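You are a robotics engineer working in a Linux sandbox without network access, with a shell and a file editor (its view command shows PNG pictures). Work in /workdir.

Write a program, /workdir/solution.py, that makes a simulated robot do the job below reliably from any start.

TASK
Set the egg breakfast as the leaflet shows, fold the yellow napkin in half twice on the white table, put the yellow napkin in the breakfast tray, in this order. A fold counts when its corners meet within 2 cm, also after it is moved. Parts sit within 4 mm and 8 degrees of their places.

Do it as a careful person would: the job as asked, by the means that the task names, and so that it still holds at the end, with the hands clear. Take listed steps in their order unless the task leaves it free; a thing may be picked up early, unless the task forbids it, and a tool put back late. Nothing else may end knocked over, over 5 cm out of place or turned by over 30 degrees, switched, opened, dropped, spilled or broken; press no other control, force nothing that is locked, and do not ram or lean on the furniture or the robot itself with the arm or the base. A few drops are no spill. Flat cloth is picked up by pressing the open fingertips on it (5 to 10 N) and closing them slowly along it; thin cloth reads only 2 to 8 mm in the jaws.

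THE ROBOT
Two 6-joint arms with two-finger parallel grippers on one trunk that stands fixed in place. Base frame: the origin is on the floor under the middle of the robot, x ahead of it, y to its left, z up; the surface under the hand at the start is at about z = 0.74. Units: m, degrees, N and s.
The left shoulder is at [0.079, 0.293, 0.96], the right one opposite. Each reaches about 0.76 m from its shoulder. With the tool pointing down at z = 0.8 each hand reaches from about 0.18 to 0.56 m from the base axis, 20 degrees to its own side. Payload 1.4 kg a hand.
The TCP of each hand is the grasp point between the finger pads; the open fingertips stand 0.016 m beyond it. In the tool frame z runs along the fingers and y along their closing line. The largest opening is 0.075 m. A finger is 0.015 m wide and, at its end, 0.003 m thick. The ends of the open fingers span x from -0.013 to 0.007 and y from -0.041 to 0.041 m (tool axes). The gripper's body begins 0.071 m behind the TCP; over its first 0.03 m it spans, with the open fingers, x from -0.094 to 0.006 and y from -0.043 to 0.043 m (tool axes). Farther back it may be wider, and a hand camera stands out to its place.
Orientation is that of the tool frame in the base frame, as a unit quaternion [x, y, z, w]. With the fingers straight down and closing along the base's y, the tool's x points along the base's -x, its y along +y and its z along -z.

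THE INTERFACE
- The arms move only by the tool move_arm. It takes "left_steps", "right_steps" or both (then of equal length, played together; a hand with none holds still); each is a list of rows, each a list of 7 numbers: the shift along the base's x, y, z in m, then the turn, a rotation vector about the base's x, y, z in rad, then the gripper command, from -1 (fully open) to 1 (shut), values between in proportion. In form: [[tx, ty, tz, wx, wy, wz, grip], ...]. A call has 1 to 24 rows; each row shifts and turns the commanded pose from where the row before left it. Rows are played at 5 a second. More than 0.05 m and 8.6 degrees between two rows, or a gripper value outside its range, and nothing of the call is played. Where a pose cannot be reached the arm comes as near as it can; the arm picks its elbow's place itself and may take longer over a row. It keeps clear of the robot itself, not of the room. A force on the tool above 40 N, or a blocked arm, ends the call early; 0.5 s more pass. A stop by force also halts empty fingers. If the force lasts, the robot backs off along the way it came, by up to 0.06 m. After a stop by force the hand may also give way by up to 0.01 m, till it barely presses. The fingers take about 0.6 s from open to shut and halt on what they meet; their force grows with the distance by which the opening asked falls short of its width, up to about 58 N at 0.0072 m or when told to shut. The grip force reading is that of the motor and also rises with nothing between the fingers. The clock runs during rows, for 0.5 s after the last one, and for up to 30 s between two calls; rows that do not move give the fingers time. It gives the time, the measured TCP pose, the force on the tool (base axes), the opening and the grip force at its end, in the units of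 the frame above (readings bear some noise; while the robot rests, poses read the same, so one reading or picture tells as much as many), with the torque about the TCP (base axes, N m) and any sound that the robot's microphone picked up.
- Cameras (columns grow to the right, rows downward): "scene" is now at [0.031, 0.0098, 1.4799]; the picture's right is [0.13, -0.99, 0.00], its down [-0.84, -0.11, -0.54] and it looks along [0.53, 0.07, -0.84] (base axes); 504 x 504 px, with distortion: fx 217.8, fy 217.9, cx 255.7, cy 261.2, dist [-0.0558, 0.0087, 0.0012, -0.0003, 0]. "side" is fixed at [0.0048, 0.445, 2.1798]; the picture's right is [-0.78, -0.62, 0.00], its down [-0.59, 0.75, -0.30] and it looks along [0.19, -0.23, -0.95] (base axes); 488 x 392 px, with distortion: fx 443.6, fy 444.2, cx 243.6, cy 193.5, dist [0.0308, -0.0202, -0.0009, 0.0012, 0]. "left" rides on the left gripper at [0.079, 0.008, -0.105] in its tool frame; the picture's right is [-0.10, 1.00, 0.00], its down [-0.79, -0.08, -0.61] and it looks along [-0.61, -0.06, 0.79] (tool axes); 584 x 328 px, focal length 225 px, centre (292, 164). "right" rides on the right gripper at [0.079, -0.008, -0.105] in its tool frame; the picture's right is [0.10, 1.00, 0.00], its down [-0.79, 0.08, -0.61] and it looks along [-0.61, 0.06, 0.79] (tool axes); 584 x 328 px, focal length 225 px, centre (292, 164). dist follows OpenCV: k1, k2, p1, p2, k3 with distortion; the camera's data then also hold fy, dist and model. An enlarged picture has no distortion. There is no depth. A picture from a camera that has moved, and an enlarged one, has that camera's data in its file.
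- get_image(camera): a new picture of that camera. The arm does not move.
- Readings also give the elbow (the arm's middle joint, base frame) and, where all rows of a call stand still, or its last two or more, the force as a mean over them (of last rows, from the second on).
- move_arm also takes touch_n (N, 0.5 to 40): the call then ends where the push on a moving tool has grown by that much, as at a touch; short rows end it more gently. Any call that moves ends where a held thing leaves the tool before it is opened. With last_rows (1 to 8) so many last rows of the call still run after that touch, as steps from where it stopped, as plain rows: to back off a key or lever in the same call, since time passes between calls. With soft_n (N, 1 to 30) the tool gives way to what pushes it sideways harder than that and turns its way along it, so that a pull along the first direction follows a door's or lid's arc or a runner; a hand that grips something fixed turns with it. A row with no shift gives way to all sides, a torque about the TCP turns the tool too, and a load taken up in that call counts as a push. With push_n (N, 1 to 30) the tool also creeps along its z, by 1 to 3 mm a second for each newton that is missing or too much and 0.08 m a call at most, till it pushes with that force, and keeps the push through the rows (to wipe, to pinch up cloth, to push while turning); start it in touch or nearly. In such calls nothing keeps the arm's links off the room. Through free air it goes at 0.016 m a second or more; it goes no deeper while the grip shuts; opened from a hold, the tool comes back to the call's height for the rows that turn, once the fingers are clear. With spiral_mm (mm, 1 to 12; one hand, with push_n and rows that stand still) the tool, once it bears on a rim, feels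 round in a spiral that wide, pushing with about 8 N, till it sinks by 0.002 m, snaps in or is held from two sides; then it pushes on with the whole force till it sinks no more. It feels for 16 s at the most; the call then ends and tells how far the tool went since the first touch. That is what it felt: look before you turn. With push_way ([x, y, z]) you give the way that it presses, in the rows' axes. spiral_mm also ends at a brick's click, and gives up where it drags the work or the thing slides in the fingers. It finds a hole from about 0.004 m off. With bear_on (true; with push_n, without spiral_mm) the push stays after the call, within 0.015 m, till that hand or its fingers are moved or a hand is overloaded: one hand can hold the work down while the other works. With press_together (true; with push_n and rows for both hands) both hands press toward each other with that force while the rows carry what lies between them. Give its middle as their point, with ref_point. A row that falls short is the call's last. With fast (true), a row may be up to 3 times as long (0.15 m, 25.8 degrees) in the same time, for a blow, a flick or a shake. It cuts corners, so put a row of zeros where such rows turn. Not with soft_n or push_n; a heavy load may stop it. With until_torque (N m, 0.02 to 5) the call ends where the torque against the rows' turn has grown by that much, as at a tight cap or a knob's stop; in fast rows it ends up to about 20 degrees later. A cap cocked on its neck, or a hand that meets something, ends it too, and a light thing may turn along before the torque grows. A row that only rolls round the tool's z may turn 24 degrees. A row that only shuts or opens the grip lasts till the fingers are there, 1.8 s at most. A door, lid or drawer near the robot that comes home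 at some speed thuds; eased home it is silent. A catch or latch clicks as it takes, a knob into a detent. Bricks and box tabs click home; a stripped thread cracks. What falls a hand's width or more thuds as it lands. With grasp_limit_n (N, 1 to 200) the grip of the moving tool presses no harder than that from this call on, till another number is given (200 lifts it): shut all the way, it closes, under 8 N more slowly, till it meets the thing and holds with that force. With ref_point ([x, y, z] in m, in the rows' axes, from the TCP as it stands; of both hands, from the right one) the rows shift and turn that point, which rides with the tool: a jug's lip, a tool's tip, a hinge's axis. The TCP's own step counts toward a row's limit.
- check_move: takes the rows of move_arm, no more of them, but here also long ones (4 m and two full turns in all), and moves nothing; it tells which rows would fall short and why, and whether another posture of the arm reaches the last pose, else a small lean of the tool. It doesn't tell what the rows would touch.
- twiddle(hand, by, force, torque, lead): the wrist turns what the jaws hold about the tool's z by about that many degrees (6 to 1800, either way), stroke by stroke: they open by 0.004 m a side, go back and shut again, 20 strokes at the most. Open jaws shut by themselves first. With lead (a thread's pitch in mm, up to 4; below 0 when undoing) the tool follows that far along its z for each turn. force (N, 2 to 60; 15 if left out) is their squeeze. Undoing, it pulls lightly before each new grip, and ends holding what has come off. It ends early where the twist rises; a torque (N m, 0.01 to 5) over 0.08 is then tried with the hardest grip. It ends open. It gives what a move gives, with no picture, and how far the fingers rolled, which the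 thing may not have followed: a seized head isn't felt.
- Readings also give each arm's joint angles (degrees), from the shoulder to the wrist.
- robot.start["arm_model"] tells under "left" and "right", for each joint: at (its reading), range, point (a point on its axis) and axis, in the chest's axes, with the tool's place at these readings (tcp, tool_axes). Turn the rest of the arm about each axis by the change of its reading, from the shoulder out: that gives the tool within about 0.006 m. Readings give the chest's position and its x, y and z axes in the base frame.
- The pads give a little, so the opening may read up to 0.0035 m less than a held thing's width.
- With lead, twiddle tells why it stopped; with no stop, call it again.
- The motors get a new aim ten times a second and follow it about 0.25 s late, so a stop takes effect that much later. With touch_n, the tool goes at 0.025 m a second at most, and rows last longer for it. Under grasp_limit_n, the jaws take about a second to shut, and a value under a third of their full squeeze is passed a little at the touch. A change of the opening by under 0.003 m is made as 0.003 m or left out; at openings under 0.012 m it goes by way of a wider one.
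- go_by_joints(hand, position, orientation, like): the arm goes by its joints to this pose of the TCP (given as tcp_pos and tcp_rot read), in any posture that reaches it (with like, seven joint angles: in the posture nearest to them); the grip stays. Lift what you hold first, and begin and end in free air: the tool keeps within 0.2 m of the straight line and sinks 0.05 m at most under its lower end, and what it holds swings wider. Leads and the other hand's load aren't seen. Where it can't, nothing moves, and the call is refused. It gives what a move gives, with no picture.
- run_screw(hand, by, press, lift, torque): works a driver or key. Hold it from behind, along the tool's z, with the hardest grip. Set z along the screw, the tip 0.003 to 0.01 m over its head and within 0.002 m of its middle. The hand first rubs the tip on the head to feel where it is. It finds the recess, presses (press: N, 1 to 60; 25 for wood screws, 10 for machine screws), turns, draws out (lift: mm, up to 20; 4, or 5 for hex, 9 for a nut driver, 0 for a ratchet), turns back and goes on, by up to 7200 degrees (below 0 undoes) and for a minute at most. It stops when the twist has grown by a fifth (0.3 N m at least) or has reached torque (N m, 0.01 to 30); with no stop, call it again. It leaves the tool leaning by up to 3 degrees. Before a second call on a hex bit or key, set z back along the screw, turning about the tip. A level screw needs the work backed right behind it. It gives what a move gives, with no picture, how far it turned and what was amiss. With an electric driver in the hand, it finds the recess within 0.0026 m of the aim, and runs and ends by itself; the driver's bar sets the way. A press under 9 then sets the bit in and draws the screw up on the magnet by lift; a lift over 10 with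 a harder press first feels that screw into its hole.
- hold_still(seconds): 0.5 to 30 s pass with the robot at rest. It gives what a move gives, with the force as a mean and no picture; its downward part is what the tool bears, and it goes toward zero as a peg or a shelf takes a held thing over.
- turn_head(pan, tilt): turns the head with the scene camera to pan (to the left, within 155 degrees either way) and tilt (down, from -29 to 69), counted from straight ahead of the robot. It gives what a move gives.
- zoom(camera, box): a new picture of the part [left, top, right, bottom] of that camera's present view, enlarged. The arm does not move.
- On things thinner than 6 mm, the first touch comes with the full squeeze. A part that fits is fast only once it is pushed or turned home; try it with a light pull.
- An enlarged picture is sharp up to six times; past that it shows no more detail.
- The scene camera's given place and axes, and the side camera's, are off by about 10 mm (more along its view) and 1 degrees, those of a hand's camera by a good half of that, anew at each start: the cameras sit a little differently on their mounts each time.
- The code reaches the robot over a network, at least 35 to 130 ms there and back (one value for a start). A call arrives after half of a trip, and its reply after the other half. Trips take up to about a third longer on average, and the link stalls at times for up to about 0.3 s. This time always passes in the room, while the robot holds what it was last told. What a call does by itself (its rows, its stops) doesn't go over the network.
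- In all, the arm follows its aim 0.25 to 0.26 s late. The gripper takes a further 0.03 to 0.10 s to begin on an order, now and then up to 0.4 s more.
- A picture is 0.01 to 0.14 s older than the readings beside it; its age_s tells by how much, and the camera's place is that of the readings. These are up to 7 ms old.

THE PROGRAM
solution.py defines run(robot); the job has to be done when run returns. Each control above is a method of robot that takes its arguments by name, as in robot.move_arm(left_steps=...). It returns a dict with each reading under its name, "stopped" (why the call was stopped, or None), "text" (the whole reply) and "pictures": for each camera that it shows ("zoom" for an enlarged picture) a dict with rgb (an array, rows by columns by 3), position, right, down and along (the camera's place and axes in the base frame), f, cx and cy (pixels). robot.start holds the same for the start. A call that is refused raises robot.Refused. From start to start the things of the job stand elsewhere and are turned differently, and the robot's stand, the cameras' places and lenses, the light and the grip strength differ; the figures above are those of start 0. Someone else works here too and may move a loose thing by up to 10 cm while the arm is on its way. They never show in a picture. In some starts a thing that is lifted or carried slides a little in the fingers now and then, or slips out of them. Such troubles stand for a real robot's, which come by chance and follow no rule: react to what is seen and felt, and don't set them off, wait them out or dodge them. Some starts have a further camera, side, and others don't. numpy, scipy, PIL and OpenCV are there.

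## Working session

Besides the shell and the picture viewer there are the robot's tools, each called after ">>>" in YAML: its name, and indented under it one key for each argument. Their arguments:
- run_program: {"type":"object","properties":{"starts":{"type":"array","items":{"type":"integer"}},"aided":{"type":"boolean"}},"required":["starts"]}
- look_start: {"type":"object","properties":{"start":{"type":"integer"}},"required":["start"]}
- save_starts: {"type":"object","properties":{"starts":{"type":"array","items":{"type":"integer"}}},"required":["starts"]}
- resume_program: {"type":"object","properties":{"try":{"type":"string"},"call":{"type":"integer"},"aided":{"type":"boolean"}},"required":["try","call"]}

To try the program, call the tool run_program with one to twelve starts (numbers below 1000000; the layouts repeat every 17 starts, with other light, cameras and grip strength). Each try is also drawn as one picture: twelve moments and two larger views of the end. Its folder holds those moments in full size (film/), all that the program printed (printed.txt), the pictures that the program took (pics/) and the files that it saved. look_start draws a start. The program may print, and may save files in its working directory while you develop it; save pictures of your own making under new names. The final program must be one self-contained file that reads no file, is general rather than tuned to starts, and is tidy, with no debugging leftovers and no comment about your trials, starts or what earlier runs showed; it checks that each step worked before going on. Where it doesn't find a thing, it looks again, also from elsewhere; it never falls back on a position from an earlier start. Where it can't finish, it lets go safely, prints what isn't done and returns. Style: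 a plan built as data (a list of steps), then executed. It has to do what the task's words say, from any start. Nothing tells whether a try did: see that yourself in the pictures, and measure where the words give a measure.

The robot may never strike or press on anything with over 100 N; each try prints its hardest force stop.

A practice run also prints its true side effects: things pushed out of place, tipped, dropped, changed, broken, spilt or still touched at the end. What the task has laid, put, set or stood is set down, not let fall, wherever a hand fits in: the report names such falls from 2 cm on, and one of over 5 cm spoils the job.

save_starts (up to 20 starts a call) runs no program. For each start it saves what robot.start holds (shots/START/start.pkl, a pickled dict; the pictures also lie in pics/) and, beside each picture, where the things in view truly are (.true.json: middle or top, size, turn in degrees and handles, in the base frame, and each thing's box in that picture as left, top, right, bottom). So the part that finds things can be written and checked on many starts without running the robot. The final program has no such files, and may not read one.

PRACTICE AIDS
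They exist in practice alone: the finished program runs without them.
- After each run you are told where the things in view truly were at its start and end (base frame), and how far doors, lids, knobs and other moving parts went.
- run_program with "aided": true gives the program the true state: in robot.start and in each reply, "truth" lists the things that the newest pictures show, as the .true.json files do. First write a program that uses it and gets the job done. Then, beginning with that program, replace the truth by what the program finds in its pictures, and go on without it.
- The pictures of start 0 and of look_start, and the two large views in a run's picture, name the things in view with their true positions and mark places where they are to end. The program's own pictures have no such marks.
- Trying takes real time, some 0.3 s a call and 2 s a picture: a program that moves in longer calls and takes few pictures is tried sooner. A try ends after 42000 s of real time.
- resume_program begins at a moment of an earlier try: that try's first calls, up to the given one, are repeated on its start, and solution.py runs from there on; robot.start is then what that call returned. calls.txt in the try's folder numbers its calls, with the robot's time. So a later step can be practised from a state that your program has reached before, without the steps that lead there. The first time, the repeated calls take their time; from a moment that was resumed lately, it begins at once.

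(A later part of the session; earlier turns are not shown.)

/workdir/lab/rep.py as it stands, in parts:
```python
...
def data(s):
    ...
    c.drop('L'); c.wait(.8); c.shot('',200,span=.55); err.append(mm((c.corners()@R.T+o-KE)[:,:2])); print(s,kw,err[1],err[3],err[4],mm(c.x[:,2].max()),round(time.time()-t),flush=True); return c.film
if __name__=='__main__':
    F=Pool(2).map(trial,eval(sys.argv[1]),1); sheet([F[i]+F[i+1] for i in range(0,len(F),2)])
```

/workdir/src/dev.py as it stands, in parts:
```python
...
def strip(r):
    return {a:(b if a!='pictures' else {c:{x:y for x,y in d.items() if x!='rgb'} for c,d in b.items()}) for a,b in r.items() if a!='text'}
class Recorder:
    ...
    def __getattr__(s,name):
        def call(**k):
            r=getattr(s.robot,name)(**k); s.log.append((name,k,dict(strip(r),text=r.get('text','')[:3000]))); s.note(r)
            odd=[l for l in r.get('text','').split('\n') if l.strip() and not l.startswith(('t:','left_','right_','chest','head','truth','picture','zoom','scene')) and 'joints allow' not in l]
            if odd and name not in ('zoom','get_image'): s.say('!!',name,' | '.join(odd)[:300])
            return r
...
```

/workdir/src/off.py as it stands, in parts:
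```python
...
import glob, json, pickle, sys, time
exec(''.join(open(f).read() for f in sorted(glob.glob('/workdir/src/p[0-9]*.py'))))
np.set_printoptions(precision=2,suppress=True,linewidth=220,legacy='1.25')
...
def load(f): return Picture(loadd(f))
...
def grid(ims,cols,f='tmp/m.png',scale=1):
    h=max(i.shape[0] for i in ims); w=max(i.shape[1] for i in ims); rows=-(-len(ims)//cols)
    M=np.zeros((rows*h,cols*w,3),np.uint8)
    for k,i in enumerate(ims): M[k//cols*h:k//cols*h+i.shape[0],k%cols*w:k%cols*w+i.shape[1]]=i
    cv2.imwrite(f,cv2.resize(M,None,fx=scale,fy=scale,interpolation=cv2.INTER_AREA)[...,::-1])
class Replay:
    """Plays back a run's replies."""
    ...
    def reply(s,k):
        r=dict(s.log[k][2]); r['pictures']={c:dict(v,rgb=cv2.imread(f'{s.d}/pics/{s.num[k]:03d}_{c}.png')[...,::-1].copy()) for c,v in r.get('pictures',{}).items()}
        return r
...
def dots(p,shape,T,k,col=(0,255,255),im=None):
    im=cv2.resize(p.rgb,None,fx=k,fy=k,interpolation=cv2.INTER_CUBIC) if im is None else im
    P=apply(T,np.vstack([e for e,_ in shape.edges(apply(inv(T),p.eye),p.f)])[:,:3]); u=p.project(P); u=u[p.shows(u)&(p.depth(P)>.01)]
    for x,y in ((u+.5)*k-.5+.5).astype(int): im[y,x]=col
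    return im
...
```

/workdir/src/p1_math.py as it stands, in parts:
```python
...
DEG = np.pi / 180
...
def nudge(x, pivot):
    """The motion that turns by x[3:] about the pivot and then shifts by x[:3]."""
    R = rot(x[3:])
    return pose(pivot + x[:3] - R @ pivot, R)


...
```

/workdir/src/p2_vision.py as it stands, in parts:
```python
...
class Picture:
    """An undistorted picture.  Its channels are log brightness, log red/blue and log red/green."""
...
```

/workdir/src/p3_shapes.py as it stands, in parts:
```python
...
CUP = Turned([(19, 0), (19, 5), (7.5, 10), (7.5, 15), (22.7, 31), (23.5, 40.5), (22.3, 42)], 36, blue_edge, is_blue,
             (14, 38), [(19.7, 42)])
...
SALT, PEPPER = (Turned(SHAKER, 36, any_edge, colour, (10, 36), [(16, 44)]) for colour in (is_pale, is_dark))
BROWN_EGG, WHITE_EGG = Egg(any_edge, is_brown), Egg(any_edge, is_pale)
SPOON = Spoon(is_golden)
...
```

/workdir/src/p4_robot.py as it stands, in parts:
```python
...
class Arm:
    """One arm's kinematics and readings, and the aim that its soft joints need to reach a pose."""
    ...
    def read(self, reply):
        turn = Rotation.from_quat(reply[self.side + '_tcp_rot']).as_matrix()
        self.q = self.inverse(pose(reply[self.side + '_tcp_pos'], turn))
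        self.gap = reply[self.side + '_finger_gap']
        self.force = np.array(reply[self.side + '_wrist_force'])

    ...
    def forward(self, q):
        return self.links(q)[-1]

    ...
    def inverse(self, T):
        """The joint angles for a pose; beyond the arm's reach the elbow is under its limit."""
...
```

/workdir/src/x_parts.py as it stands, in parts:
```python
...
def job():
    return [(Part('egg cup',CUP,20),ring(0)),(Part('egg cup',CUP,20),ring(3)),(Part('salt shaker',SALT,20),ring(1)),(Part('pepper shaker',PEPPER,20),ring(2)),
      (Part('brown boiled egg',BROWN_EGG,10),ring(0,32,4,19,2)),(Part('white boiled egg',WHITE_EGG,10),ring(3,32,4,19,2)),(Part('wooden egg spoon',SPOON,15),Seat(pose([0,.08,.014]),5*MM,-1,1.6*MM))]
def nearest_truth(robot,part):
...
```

View /workdir/runs/024_start59/film.png

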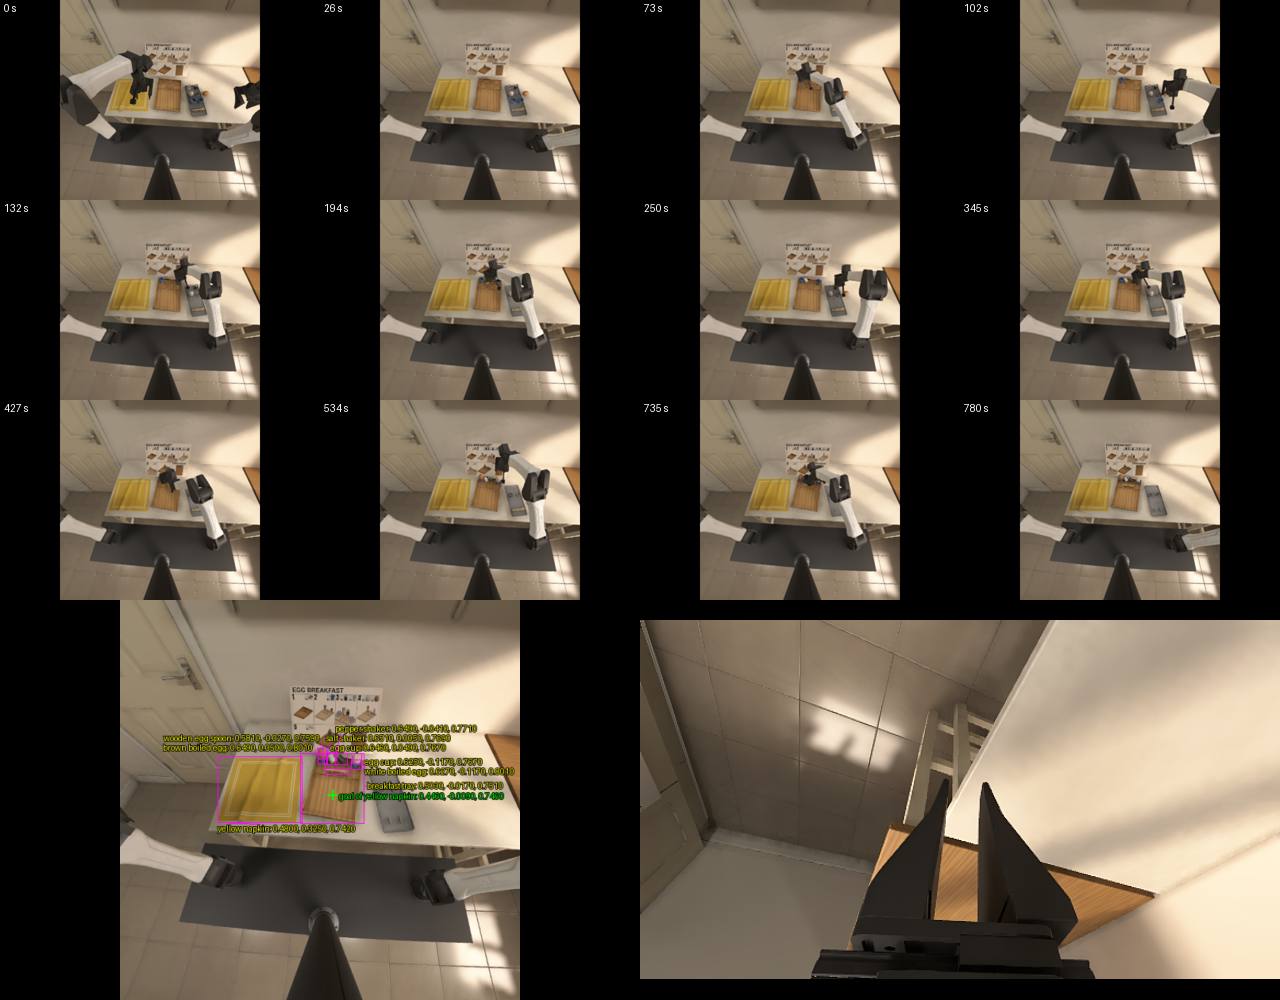

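```bash
cd /workdir && sed -n 50,80p src/off.py; sed -i "s/'!!',name,' | '.join(odd)\[:300\])/'!!',name,' | '.join(odd)[:160])/; s/'picture','zoom','scene'))/'picture','zoom','scene','stops so far'))/" src/dev.py
cat > tmp/pv.py <<'E'
# view in-hand pictures of a parts run: pv.py RUNDIR cols scale call...
import sys; sys.path.insert(0,'/workdir/src')
from off import *
SH={'egg cup':CUP,'salt shaker':SALT,'pepper shaker':PEPPER,'brown boiled egg':BROWN_EGG,'white boiled egg':WHITE_EGG,'wooden egg spoon':SPOON}
class Run:
    def __init__(s,d):
        s.R=Replay(d); s.data=pickle.load(open(d+'/data.pkl','rb')); s.by={e['call']:e for e in s.data}
    def pic(s,e):
        p=Picture(next(iter(s.R.reply(e['call'])['pictures'].values()))); p.pose=e['camera']; return p
if __name__=='__main__':
    r=Run(sys.argv[1]); ims=[]
    for c in map(int,sys.argv[4:]):
        e=r.by[min(r.by,key=lambda k:abs(k-c))]; p=r.pic(e); im=p.rgb.copy()
        if e.get('result') is not None: im=dots(p,SH[e['part']],e['result'],1,(255,0,0),im)
        cv2.putText(im,f"{e['call']} {e['label'][:12]}",(3,14),0,.5,(0,255,0),1); ims.append(im)
    grid(ims,int(sys.argv[2]),scale=float(sys.argv[3]))
E
python3 tmp/pv.py runs/024_start51 3 0.85 23 30 36 54 57 214 217 294 301 309 396 401
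```

```text
    if not E.count: return None
    off=np.zeros(E.count)
    for _ in range(4):
        w=E.strength*np.exp(-.5*((E.offsets-off[:,None])/width)**2); tot=w.sum(1); off=w@E.offsets/(tot+1e-12)
    return seen,E.pixels+off[:,None]*E.normal,E.normal,E.share*tot/(tot+1)/(1+(off/width)**2)
def shapefit(views,model,th,sd,widths=(3,2,1.5,1.2,1.2),psd=(.02,.05)):
    """views: list of [pictures, T]; model(th,eye,ref)->list of (edges,detector) with a fixed count for given ref"""
    th=np.array(th,float); th0=th.copy(); sd=np.array(sd,float); n=len(th)
    for width in widths:
        N=np.diag(1/sd**2); g=(th0-th)/sd**2; keep=[]; ss=sw=0
        for v in views:
            pics,T=v[:2]; Js=[];rs=[];ws=[]; piv=T[:3,3]
            for p in pics:
                eye=apply(inv(T),p.eye); base=model(th,eye,th); pert=[model(th+1e-2*e,eye,th) for e in np.eye(n)]
                for k,(ed,det) in enumerate(base):
                    if len(ed)==0: continue
                    m=measure(p,T,ed,det,width)
                    if m is None: continue
                    seen,u,nn,w=m; f=lambda P:((p.project(P[seen])-u)*nn).sum(1); P=apply(T,ed[:,:3]); r=f(P)
                    J=[(f(apply(nudge(1e-5*e,piv),P))-r)/1e-5 for e in np.eye(6)]+[(f(apply(T,q[k][0][:,:3]))-r)/1e-2 for q in pert]
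                    Js.append(np.array(J).T); rs.append(r); ws.append(w)
            if not Js: continue
            J=np.vstack(Js); r=np.concatenate(rs); w=np.concatenate(ws)/.5**2; ss+=(w*r*r).sum(); sw+=w.sum()
            A=J.T@(J*w[:,None]); b=-J.T@(w*r); A[:6,:6]+=np.linalg.inv(v[2] if len(v)>2 else spread(*psd))
            Ai=np.linalg.inv(A[:6,:6]); N+=A[6:,6:]-A[6:,:6]@Ai@A[:6,6:]; g+=b[6:]-A[6:,:6]@Ai@b[:6]; keep.append((v,Ai,A[:6,6:],b[:6]))
        d=np.linalg.solve(N,g); th+=d
        for v,Ai,B,b in keep: v[1]=nudge(Ai@(b-B@d),v[1][:3,3])@v[1]
    print('rms px',round(np.sqrt(ss/sw),3),'\n th',th,'\n sd',np.sqrt(np.diag(np.linalg.inv(N))))
    return th
```

View /workdir/tmp/m.png

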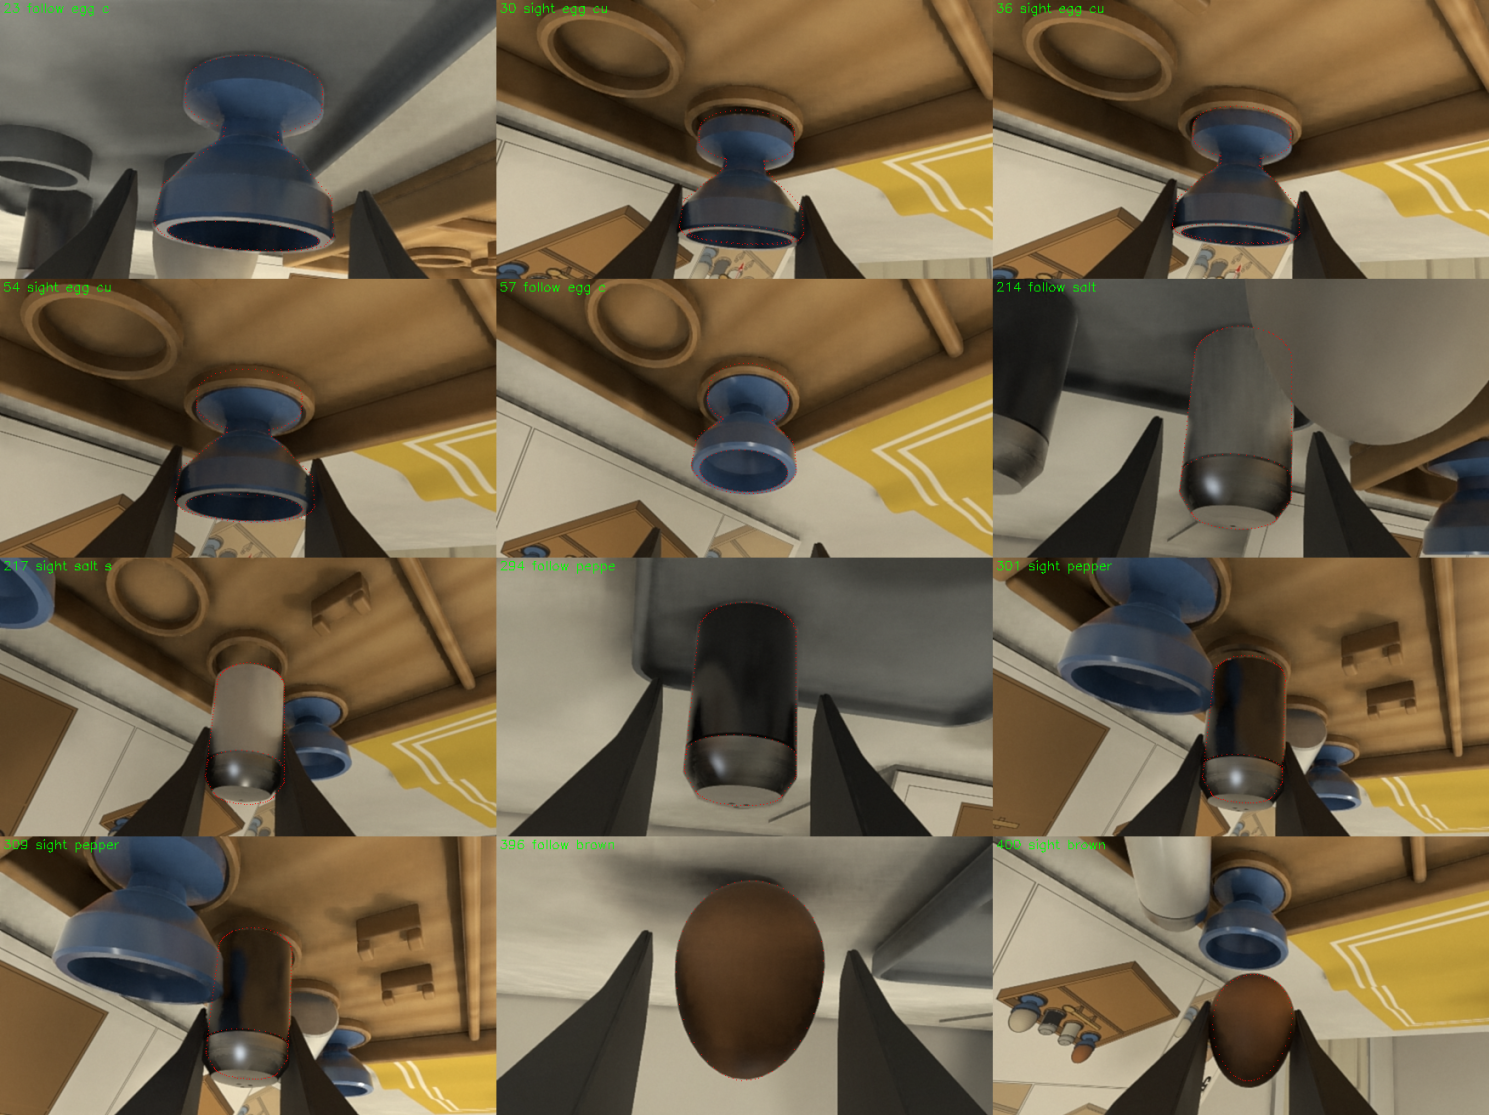

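```bash
cd /workdir && cat > tmp/fine.py <<'E'
import sys; sys.path.insert(0,'/workdir/src')
from off import *
def series(d):
    R=Replay(d); arm=Arm('right',R.start); aim=arm.forward(arm.q); out=[]
    for k,(name,args,r) in enumerate(R.log):
        if 'right_tcp_pos' not in r: continue
        q0=arm.q.copy(); a0=arm.inverse(aim); arm.read(r)
        if name=='move_arm' and 'right_steps' in args:
            for row in args['right_steps']: aim=nudge(np.array(row[:6]),aim[:3,3])@aim
            if r['stopped']: break
            out.append((k,len(args['right_steps']),a0,arm.inverse(aim),q0,arm.q.copy(),arm.force.copy()))
        elif np.abs(arm.q-q0).max()>.01*DEG: out.append((k,0,a0,a0,q0,arm.q.copy(),arm.force.copy()))
    return out
if __name__=='__main__':
    a,b=int(sys.argv[2]),int(sys.argv[3])
    for k,n,a0,a1,q0,q1,F in series(sys.argv[1]):
        if a<=k<=b: print(k,n,'dcmd',((a1-a0)/DEG).round(2).tolist(),'dq',((q1-q0)/DEG).round(2).tolist(),'lag',((a1-q1)/DEG).round(2).tolist(),F[2])
E
python3 tmp/fine.py runs/024_start59 575 640 | cut -c1-190
```

```text
576 3 dcmd [0.03, -0.02, 1.9, -1.87, 0.31, 0.22] dq [0.02, 0.16, 1.38, -1.43, -0.03, 0.0] lag [0.3, 0.67, 1.47, -1.53, -0.07, 0.54] 3.0
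578 2 dcmd [0.02, -0.0, -1.05, 1.27, 0.13, 0.03] dq [-0.02, -0.07, 0.1, -0.01, 0.12, 0.0] lag [0.34, 0.73, 0.32, -0.25, -0.06, 0.57] 1.2
580 3 dcmd [-1.6, -2.32, 3.81, -3.52, 2.89, -1.54] dq [-0.83, -1.2, 2.58, -2.4, 1.84, -0.75] lag [-0.42, -0.39, 1.55, -1.37, 0.99, -0.22] 1.0
582 2 dcmd [1.11, -0.15, 0.5, -0.29, -0.96, 1.02] dq [0.34, -0.29, 0.67, -0.7, -0.13, 0.44] lag [0.35, -0.25, 1.38, -0.96, 0.16, 0.36] 2.0
584 2 dcmd [-0.0, -0.21, 0.55, -0.36, 0.22, 0.05] dq [0.01, -0.28, 0.62, -0.58, 0.06, -0.02] lag [0.34, -0.18, 1.31, -0.75, 0.32, 0.43] 1.3
585 4 dcmd [0.29, 1.49, 0.72, -1.42, -0.25, 0.27] dq [0.22, 0.01, 0.47, -0.73, -0.54, 0.62] lag [0.4, 1.3, 1.57, -1.43, 0.6, 0.09] 4.8
587 2 dcmd [-0.37, -1.73, -1.25, 1.89, 0.03, 0.2] dq [-0.12, -0.2, -0.23, 0.96, 0.38, 0.08] lag [0.15, -0.23, 0.54, -0.51, 0.26, 0.2] -0.9
589 2 dcmd [0.07, 1.59, -1.22, 1.02, 0.25, 0.18] dq [0.06, 0.86, -1.46, 0.98, 0.08, 0.19] lag [0.16, 0.5, 0.78, -0.47, 0.43, 0.19] 1.7
591 3 dcmd [-1.36, 0.32, -0.83, 1.26, 2.12, -2.9] dq [-0.6, 0.08, -0.18, 0.29, 2.03, -2.21] lag [-0.6, 0.74, 0.13, 0.5, 0.52, -0.5] 2.0
593 2 dcmd [-0.44, -0.12, 0.36, -0.25, 0.65, -0.35] dq [-0.64, 0.06, -0.05, 0.83, 0.63, -0.7] lag [-0.4, 0.57, 0.53, -0.58, 0.54, -0.15] 0.4
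595 2 dcmd [1.06, 0.68, -1.53, 1.21, -0.23, 0.83] dq [0.4, 0.64, -1.22, 0.87, 0.02, 0.61] lag [0.26, 0.61, 0.22, -0.24, 0.29, 0.07] 1.7
597 2 dcmd [-0.09, 0.45, -1.17, 0.87, 0.3, 0.03] dq [0.04, -0.07, -0.21, 0.16, -0.07, -0.12] lag [0.13, 1.13, -0.73, 0.47, 0.66, 0.23] 0.2
598 4 dcmd [0.28, 0.99, -0.74, -0.34, -0.29, 0.17] dq [0.03, 0.73, -0.91, 0.44, 0.16, 0.03] lag [0.38, 1.39, -0.57, -0.31, 0.21, 0.36] 1.4
600 2 dcmd [-0.42, -1.98, 0.44, 0.94, 0.54, -0.27] dq [-0.07, -0.26, -0.84, 1.15, 0.35, 0.09] lag [0.03, -0.33, 0.72, -0.52, 0.4, -0.0] 0.1
602 2 dcmd [-0.06, 1.41, 0.56, -0.61, 0.42, -0.02] dq [0.04, 0.17, 0.25, -0.27, 0.08, -0.06] lag [-0.07, 0.91, 1.03, -0.86, 0.73, 0.03] 3.3
604 4 dcmd [-0.08, 0.66, 0.41, -0.89, 0.17, -0.09] dq [-0.16, 0.43, 0.01, -0.65, 0.07, 0.05] lag [0.01, 1.13, 1.42, -1.1, 0.83, -0.11] 2.4
606 2 dcmd [-0.14, -1.54, -1.92, 2.13, 0.1, -0.02] dq [-0.0, -0.16, -0.93, 1.49, 0.19, -0.19] lag [-0.12, -0.25, 0.43, -0.46, 0.73, 0.06] -0.3
608 2 dcmd [-1.06, 1.51, -0.99, 0.74, 0.12, -0.75] dq [-0.71, 0.51, -0.83, 0.65, 0.46, -0.48] lag [-0.48, 0.75, 0.28, -0.38, 0.39, -0.21] 0.0
610 2 dcmd [0.98, -0.04, 1.28, -0.88, 0.34, 0.63] dq [0.39, -0.31, 0.86, -0.86, -0.06, 0.18] lag [0.11, 1.03, 0.7, -0.39, 0.79, 0.24] 3.5
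612 2 dcmd [-0.0, -1.15, 0.54, -0.4, 0.09, 0.09] dq [0.08, -0.02, -0.18, 0.11, 0.2, 0.14] lag [0.03, -0.1, 1.42, -0.9, 0.67, 0.18] 0.2
614 2 dcmd [-0.14, -0.13, 0.22, -0.08, 0.41, -0.16] dq [-0.08, -0.28, 0.6, -0.52, 0.21, -0.07] lag [-0.04, 0.05, 1.04, -0.46, 0.87, 0.1] 1.9
616 2 dcmd [-0.06, 1.03, 0.12, -0.07, 0.1, -0.06] dq [-0.05, -0.25, 0.83, -0.71, -0.04, -0.11] lag [-0.05, 1.33, 0.33, 0.18, 1.01, 0.16] 2.9
617 4 dcmd [0.17, 0.59, 0.72, -1.45, -0.25, 0.1] dq [0.07, 0.13, -0.15, 0.01, -0.03, 0.06] lag [0.05, 1.8, 1.21, -1.28, 0.79, 0.19] 4.3
619 2 dcmd [-0.33, -1.98, -0.98, 1.61, 0.46, -0.21] dq [-0.23, -0.28, 0.21, 0.23, 0.61, 0.05] lag [-0.05, 0.1, 0.02, 0.1, 0.64, -0.07] 0.0
621 2 dcmd [-1.13, 2.23, -2.09, 1.13, 0.57, -0.68] dq [-0.53, 1.16, -1.65, 1.13, 0.81, -0.45] lag [-0.64, 1.17, -0.43, 0.11, 0.39, -0.3] 1.1
623 3 dcmd [1.41, 1.51, -3.68, 3.15, -1.37, 1.35] dq [0.46, 1.66, -3.58, 3.0, -0.65, 0.95] lag [0.3, 1.01, -0.53, 0.26, -0.32, 0.1] 0.2
625 2 dcmd [-0.24, 0.57, -1.56, 1.17, 0.74, -0.04] dq [0.0, 0.6, -1.88, 1.66, 0.15, -0.03] lag [0.06, 0.98, -0.21, -0.23, 0.27, 0.08] 0.5
627 2 dcmd [-0.12, 0.53, -1.14, 0.91, 0.37, -0.18] dq [0.02, 0.0, -0.09, 0.11, 0.03, -0.15] lag [-0.08, 1.51, -1.26, 0.56, 0.61, 0.05] -0.4
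629 2 dcmd [-0.07, 0.4, -0.61, 0.3, 0.17, -0.02] dq [-0.18, 1.49, -2.69, 1.8, 0.26, -0.07] lag [0.04, 0.42, 0.82, -0.93, 0.53, 0.11] -0.8
630 4 dcmd [0.07, 1.34, -1.36, -0.19, -0.08, 0.06] dq [0.09, 0.89, -1.4, 0.87, 0.12, 0.05] lag [0.02, 0.87, 0.86, -2.0, 0.33, 0.11] 2.5
632 3 dcmd [-0.21, -1.65, -0.72, 2.5, 0.37, -0.2] dq [-0.09, -0.2, 0.06, 0.07, 0.19, -0.12] lag [-0.1, -0.58, 0.08, 0.44, 0.51, 0.03] -1.0
634 2 dcmd [-1.2, -0.45, 1.77, -1.07, 0.3, -0.85] dq [-0.62, -0.25, 0.62, -0.39, 1.02, -0.56] lag [-0.67, -0.77, 1.22, -0.24, -0.2, -0.26] -0.4
636 2 dcmd [-0.23, -0.85, 1.19, -0.39, 0.69, -0.22] dq [-0.18, -0.3, 0.65, -0.45, 0.47, -0.14] lag [-0.72, -1.31, 1.76, -0.18, 0.02, -0.33] -0.6
638 3 dcmd [1.52, 2.61, -4.03, 3.04, -1.54, 1.06] dq [0.5, 1.03, -3.24, 3.62, -1.15, 0.15] lag [0.3, 0.27, 0.97, -0.76, -0.37, 0.59] 0.6
640 2 dcmd [-0.06, 0.35, -0.4, 0.35, 0.5, 0.01] dq [0.01, 0.14, 0.0, -0.15, 0.1, 0.12] lag [0.23, 0.48, 0.57, -0.26, 0.02, 0.48] 0.5
```

```bash
cd /workdir && python3 tmp/fine.py runs/024_start51 15 33 | cut -c1-190;  python3 tmp/fine.py runs/024_start51 63 81 | cut -c1-190; python3 - <<'E'
import pickle
L=pickle.load(open('/workdir/runs/024_start51/log.pkl','rb'))
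print(L[29][2]['text']); print(L[29][1])
E
```

```text
15 22 dcmd [89.25, -22.34, 61.8, -78.09, -6.76, 7.62] dq [88.57, -21.45, 60.74, -76.81, -6.24, 7.08] lag [0.31, -0.29, 0.71, -1.16, -0.14, 0.18] -1.2
16 5 dcmd [0.04, 10.0, 5.37, -14.03, 0.15, -0.3] dq [0.03, 8.95, 5.59, -14.46, 0.15, -0.03] lag [0.33, 0.75, 0.49, -0.73, -0.14, -0.09] 2.9
18 8 dcmd [-2.54, 14.52, -4.97, -9.2, 2.38, -0.89] dq [-2.13, 14.56, -3.77, -9.59, 2.09, -0.85] lag [-0.08, 0.71, -0.71, -0.34, 0.15, -0.13] 4.0
20 3 dcmd [1.05, 1.82, -0.52, -1.14, -0.19, 0.86] dq [0.65, 1.85, -0.45, -1.27, -0.23, 0.33] lag [0.31, 0.69, -0.78, -0.21, 0.2, 0.4] 2.2
22 2 dcmd [-0.91, -1.18, -0.04, 1.15, 0.02, 0.17] dq [-0.44, -0.11, -0.53, 0.78, 0.08, -0.02] lag [-0.16, -0.38, -0.29, 0.16, 0.13, 0.6] -2.2
24 2 dcmd [-0.04, -0.19, 1.29, -0.1, 0.01, 0.16] dq [-0.16, -0.06, 0.67, 0.01, 0.02, 0.14] lag [-0.04, -0.51, 0.32, 0.05, 0.13, 0.62] -2.7
25 2 dcmd [-0.0, 0.0, -0.0, 0.0, 0.0, -0.0] dq [0.09, -0.19, 0.27, -0.08, -0.08, 0.43] lag [-0.13, -0.32, 0.05, 0.14, 0.2, 0.19] -0.5
26 16 dcmd [9.68, 18.04, -51.3, 32.69, 3.02, -4.77] dq [9.11, 16.98, -50.36, 32.78, 2.98, -4.19] lag [0.43, 0.73, -0.89, 0.05, 0.24, -0.4] -0.1
27 16 dcmd [9.77, 31.93, -46.07, 14.03, 3.29, -4.39] dq [9.99, 31.35, -46.37, 14.61, 3.22, -4.41] lag [0.21, 1.31, -0.59, -0.53, 0.31, -0.37] 2.5
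29 3 dcmd [-1.13, -0.15, 3.22, -3.93, 0.99, 1.36] dq [-0.59, 0.86, 1.53, -2.82, 0.9, 0.59] lag [-0.33, 0.3, 1.1, -1.64, 0.4, 0.4] 0.6
31 2 dcmd [-0.01, 0.4, -1.1, 0.64, -0.12, -1.0] dq [-0.03, 0.37, -0.26, 0.07, -0.02, -0.13] lag [-0.3, 0.32, 0.26, -1.07, 0.3, -0.47] 0.4
33 2 dcmd [0.94, 0.2, -0.2, -0.12, -0.05, 0.06] dq [0.34, 0.16, -0.31, -0.02, 0.02, -0.19] lag [0.3, 0.36, 0.37, -1.16, 0.23, -0.23] 0.8
63 15 dcmd [56.75, -6.19, 38.11, -56.02, -0.46, 2.1] dq [56.36, -6.33, 38.37, -55.04, -0.55, 2.29] lag [0.32, -0.66, 0.33, -0.53, -0.26, 0.24] 0.6
64 5 dcmd [-0.12, 6.42, 5.38, -10.84, 0.07, -0.15] dq [-0.11, 4.88, 5.6, -11.06, 0.07, 0.04] lag [0.31, 0.88, 0.1, -0.31, -0.27, 0.06] 2.1
66 8 dcmd [-0.53, 10.63, -0.81, -11.25, 1.46, -3.75] dq [-0.71, 10.67, -0.13, -10.83, 1.17, -4.01] lag [0.49, 0.84, -0.58, -0.73, 0.02, 0.32] 2.7
68 3 dcmd [0.28, 1.8, 0.13, -1.91, -0.85, 0.26] dq [0.34, 1.61, -0.02, -2.25, -0.41, 0.14] lag [0.43, 1.03, -0.43, -0.39, -0.42, 0.44] 1.8
70 2 dcmd [-0.0, 0.19, 0.12, 1.1, -0.1, 0.13] dq [0.09, 0.35, 0.03, 0.57, -0.24, 0.35] lag [0.34, 0.87, -0.34, 0.13, -0.29, 0.22] 1.3
72 2 dcmd [-0.86, -1.53, -0.08, -0.17, 0.54, -0.89] dq [-0.37, -0.08, -0.02, -0.02, 0.2, -0.32] lag [-0.14, -0.58, -0.41, -0.01, 0.05, -0.35] -3.2
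73 2 dcmd [0.0, -0.0, -0.0, 0.0, -0.0, 0.0] dq [-0.16, -0.1, -0.12, 0.2, 0.04, -0.01] lag [0.01, -0.47, -0.29, -0.21, 0.0, -0.34] 0.1
74 14 dcmd [16.0, 4.61, -31.22, 27.94, 0.9, -1.05] dq [15.67, 3.13, -29.92, 27.08, 0.61, -0.98] lag [0.34, 1.01, -1.59, 0.65, 0.29, -0.41] -2.0
75 14 dcmd [20.9, 23.6, -25.45, 1.82, 1.26, -1.47] dq [21.09, 23.66, -26.87, 3.01, 1.15, -1.61] lag [0.14, 0.95, -0.17, -0.55, 0.4, -0.28] 1.2
77 4 dcmd [-1.18, 0.32, 3.44, -5.04, 0.66, -0.07] dq [-0.95, 0.59, 3.21, -5.05, 0.72, -0.2] lag [-0.09, 0.68, 0.05, -0.54, 0.35, -0.14] 1.6
79 2 dcmd [0.91, 0.43, 0.24, -0.72, -0.82, 0.95] dq [0.38, 0.45, 0.26, -0.84, -0.24, 0.43] lag [0.44, 0.65, 0.04, -0.42, -0.23, 0.38] 1.1
81 2 dcmd [0.09, -0.1, -0.26, 0.46, -0.09, 0.1] dq [0.2, -0.02, 0.12, -0.0, 0.09, -0.01] lag [0.33, 0.57, -0.34, 0.04, -0.4, 0.49] 0.3
t: 64.2
left_tcp_pos: [0.1521, 0.5942, 1.0069]
left_tcp_rot: [-0.589, 0.807, 0.023, 0.021]
left_wrist_force: [0.4, -1.0, 0.6]
left_torque: [0.05, 0.0, 0.05]
left_finger_gap: 0.075
left_gripper_force: 0.0
left_joint angles: [-72.3, 14.9, 0.0, 81.1, 80.6, 90.7, -0.1]
left_elbow: [0.0872, 0.384, 1.215]
right_tcp_pos: [0.5928, 0.0504, 0.8017]
right_tcp_rot: [-0.259, 0.896, 0.115, 0.341]
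right_wrist_force: [2.7, 1.6, 0.6]
right_torque: [-0.13, 0.0, 0.02]
right_finger_gap: 0.0459
right_gripper_force: 15.9
right_joint angles: [32.9, 66.7, 0.0, 49.7, 21.3, 88.8, 1.1]
right_elbow: [0.28, -0.1568, 1.065]
right joints allow a turn about the tool's z of: [120.0, -120.0]
chest position: [0.0003, -0.0, 0.9602]
chest axes: [[1.0, 0.0, 0.0], [0.0, 1.0, 0.0], [0.0, 0.0, 1.0]]
head pan, tilt: [5.4, 60.0]
{'right_steps': [[0.00412693634200445, -0.006940099671539267, -0.005769209078584914, 0.020130685245038877, 0.004046691122467973, -0.026027567424336366, 1.0], [0.0005922890807674719, -0.00030287588243630564, -0.004742315812575004, 0.011934575499269427, -0.0007541359612865797, 0.00028829125996089535, 1.0], [-1.1102230246251565e-16, -6.245004513516506e-17, 1.1102230246251565e-16, 0.0, 0.0, 0.0, 1.0]]}
```

```bash
cd /workdir && awk -F'[][ ]' '$2>=390 && $2<=421' runs/024_start51/log.txt | grep -v on_tray | cut -d']' -f2- | cut -c1-150; echo; awk -F'[][ ]' '$2>=388 && $2<=406' runs/024_start59/log.txt | grep -v on_tray | cut -d']' -f2- | cut -c1-150;  python3 tmp/pv.py runs/024_start51 3 0.8 404 406 408 411 414 417
```

```text
   inspect [0.73, 0.7, 0.22, 0.28, 0.3]  err[-0.3, -3.1, 3.7] tilt 3/0 
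   follow [0.59]  err[-0.5, -2.5, 2.9] tilt 4/0 tool[7.2, 1.4, 17.5]
   follow [0.61]  err[-0.5, -2.0, 2.5] tilt 4/0 tool[0.6, 0.4, 10.1]
 picked gap 41.8 tilt 44 q [-11.0, 33.0, 126.0, -25.0, 2.0, -1.0] place q [31.0, 66.0, 48.0, 23.0, 10.0, -9.0] 
   sight [] T0.88 err[-9.5, 6.7, -3.3] tilt 15/4 off[-3.5, 8.0, 25.2] 15.2d held[-5.7, 0.4, 19.1] F0.7
   sight []  err[-4.8, 3.0, -10.1] tilt 8/11 off[-8.9, -7.8, -6.3] 8.1d held[6.9, 0.3, 19.0] F-3.2
   sight []  err[-0.8, 0.9, -14.9] tilt 9/19 off[-10.2, -9.7, -4.1] 8.9d held[14.1, 0.3, 15.4] F-0.4
   sight []  err[-4.4, 2.7, -14.8] tilt 1/27 off[-0.3, 0.7, 11.7] 1.2d held[12.3, 0.6, 16.7] F2.0
   sight []  err[-4.3, 2.8, -13.0] tilt 3/28 off[-0.6, 0.3, 8.6] 2.7d held[10.8, 0.7, 15.6] F1.4
   sight []  err[-4.8, 3.8, -12.5] tilt 1/28 off[-0.0, -1.9, 2.0] 1.0d held[10.1, 0.9, 16.6] F1.6
   sight []  err[-3.7, 3.1, -10.8] tilt 2/27 off[-3.1, -2.8, -0.3] 1.6d held[9.4, 1.0, 15.3] F2.4
   follow [0.54]  err[2.3, 0.1, 0.3] tilt 1/24 tool[38.2, 2.2, 54.8]
 survey [(0.57, 3, 1, 'S'), (0.47, 4, 11, 'S'), (0.65, 0, 0, ''), (0.47, 16, 97, ''), (0.52, 5, 1, 'S'), (0.91, 8, 1, ''), (0.93, 5, 3, '')] WRONG [('
 RESULT brown boiled egg False [3.8, -2.5, 0.5] 24 -14 tray [0.46, -0.02]
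 == brown boiled egg

   inspect [0.32, 0.72, 0.77, 0.27, 0.21]  err[1.7, -6.3, 5.0] tilt 2/0 
   follow [0.45]  err[0.8, -5.4, 4.0] tilt 2/0 tool[5.6, 1.0, 20.1]
   follow [0.53]  err[0.8, -5.1, 2.0] tilt 3/0 tool[2.4, 1.1, 11.3]
   follow [0.63]  err[0.3, -3.9, 1.6] tilt 4/0 tool[-5.8, -0.2, 9.7]
 picked gap 41.9 tilt 30 q [9.0, 30.0, 118.0, -1.0, -0.0, 3.0] place q [18.0, 63.0, 50.0, 36.0, 2.0, -1.0] 
   sight [] T0.72 err[-1.3, 2.8, -6.1] tilt 19/3 off[14.9, 7.4, 16.8] 18.5d held[-6.4, 0.4, 19.6] F0.5
 TROUBLE the right arm cannot reach there
 survey [(0.67, 5, 2, 'S'), (0.61, 10, 0, 'S'), (0.62, 11, 94, ''), (0.51, 0, 0, ''), (0.35, 6, 1, ''), (0.53, 0, 0, ''), (0.96, 6, 2, '')] WRONG [('p
 RESULT white boiled egg False [-2.1, 1.9, -0.5] 1 34 tray [0.502, -0.017]
 == white boiled egg
```

View /workdir/tmp/m.png

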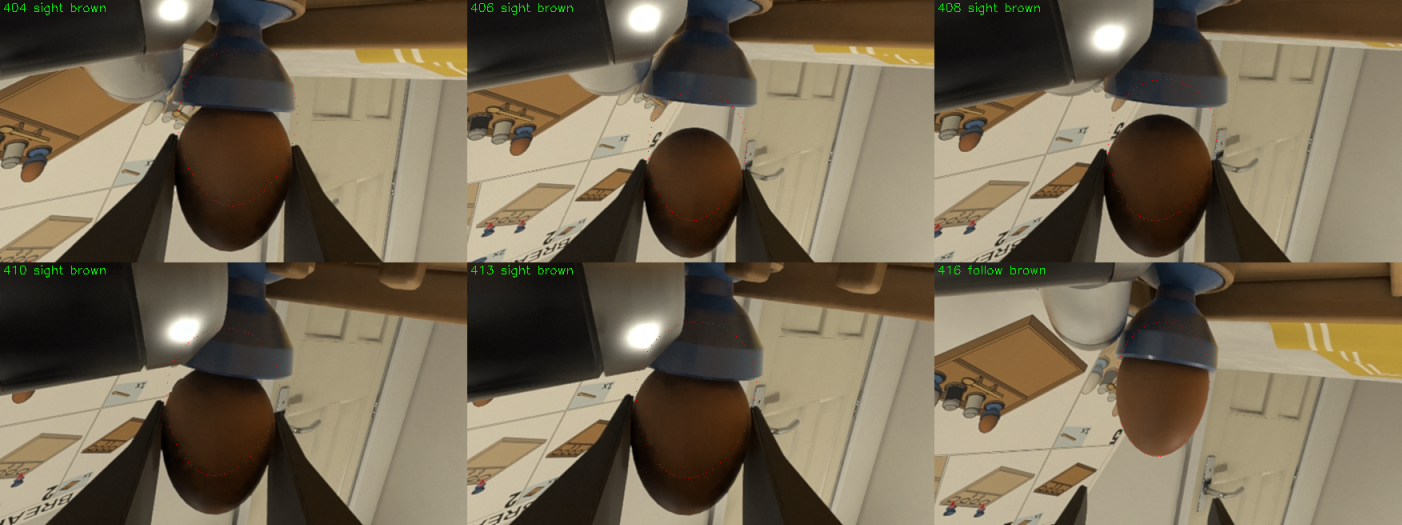

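```bash
cd /workdir && cat > tmp/a.py <<'E'
import sys; sys.path.insert(0,'/workdir/tmp')
from pv import *
r=Run('runs/024_start51')
for n,t in r.data[8]['truth'].items(): print(n,{k:v for k,v in t[0].items() if k in('size','centre','top')})
ims=[]
for c,bx in ((23,(170,45,440,310)),(69,(150,45,420,310)),(214,(150,45,420,310)),(396,(160,35,430,300))):
    e=r.by[c]; p=r.pic(e); g=(255*(p.rgb/p.rgb.max())**.6).astype(np.uint8); p.rgb=g
    im=dots(p,SH[e['part']],e['result'],2,(255,0,0)); ims.append(im[2*bx[1]:2*bx[3],2*bx[0]:2*bx[2]][::-1,::-1])
grid(ims,2)
E
python3 tmp/a.py
```

```text
white boiled egg {'centre': [0.487, -0.224, 0.776], 'size': [0.042, 0.042, 0.057]}
yellow napkin {'centre': [0.44, 0.291, 0.742]}
white table {'top': [0.596, -0.19, 0.74], 'size': [1.4, 0.68]}
egg cup tray {'centre': [0.436, -0.257, 0.748], 'size': [0.138, 0.32, 0.016]}
breakfast tray {'centre': [0.46, -0.02, 0.751], 'size': [0.24, 0.344, 0.022]}
egg cup {'centre': [0.412, -0.222, 0.765], 'size': [0.047, 0.047, 0.042]}
pepper shaker {'centre': [0.561, -0.293, 0.772], 'size': [0.032, 0.032, 0.056]}
brown boiled egg {'centre': [0.511, -0.377, 0.768], 'size': [0.042, 0.042, 0.057]}
wooden egg spoon {'centre': [0.331, -0.256, 0.756], 'size': [0.113, 0.023, 0.007]}
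salt shaker {'centre': [0.562, -0.225, 0.772], 'size': [0.032, 0.032, 0.056]}
```

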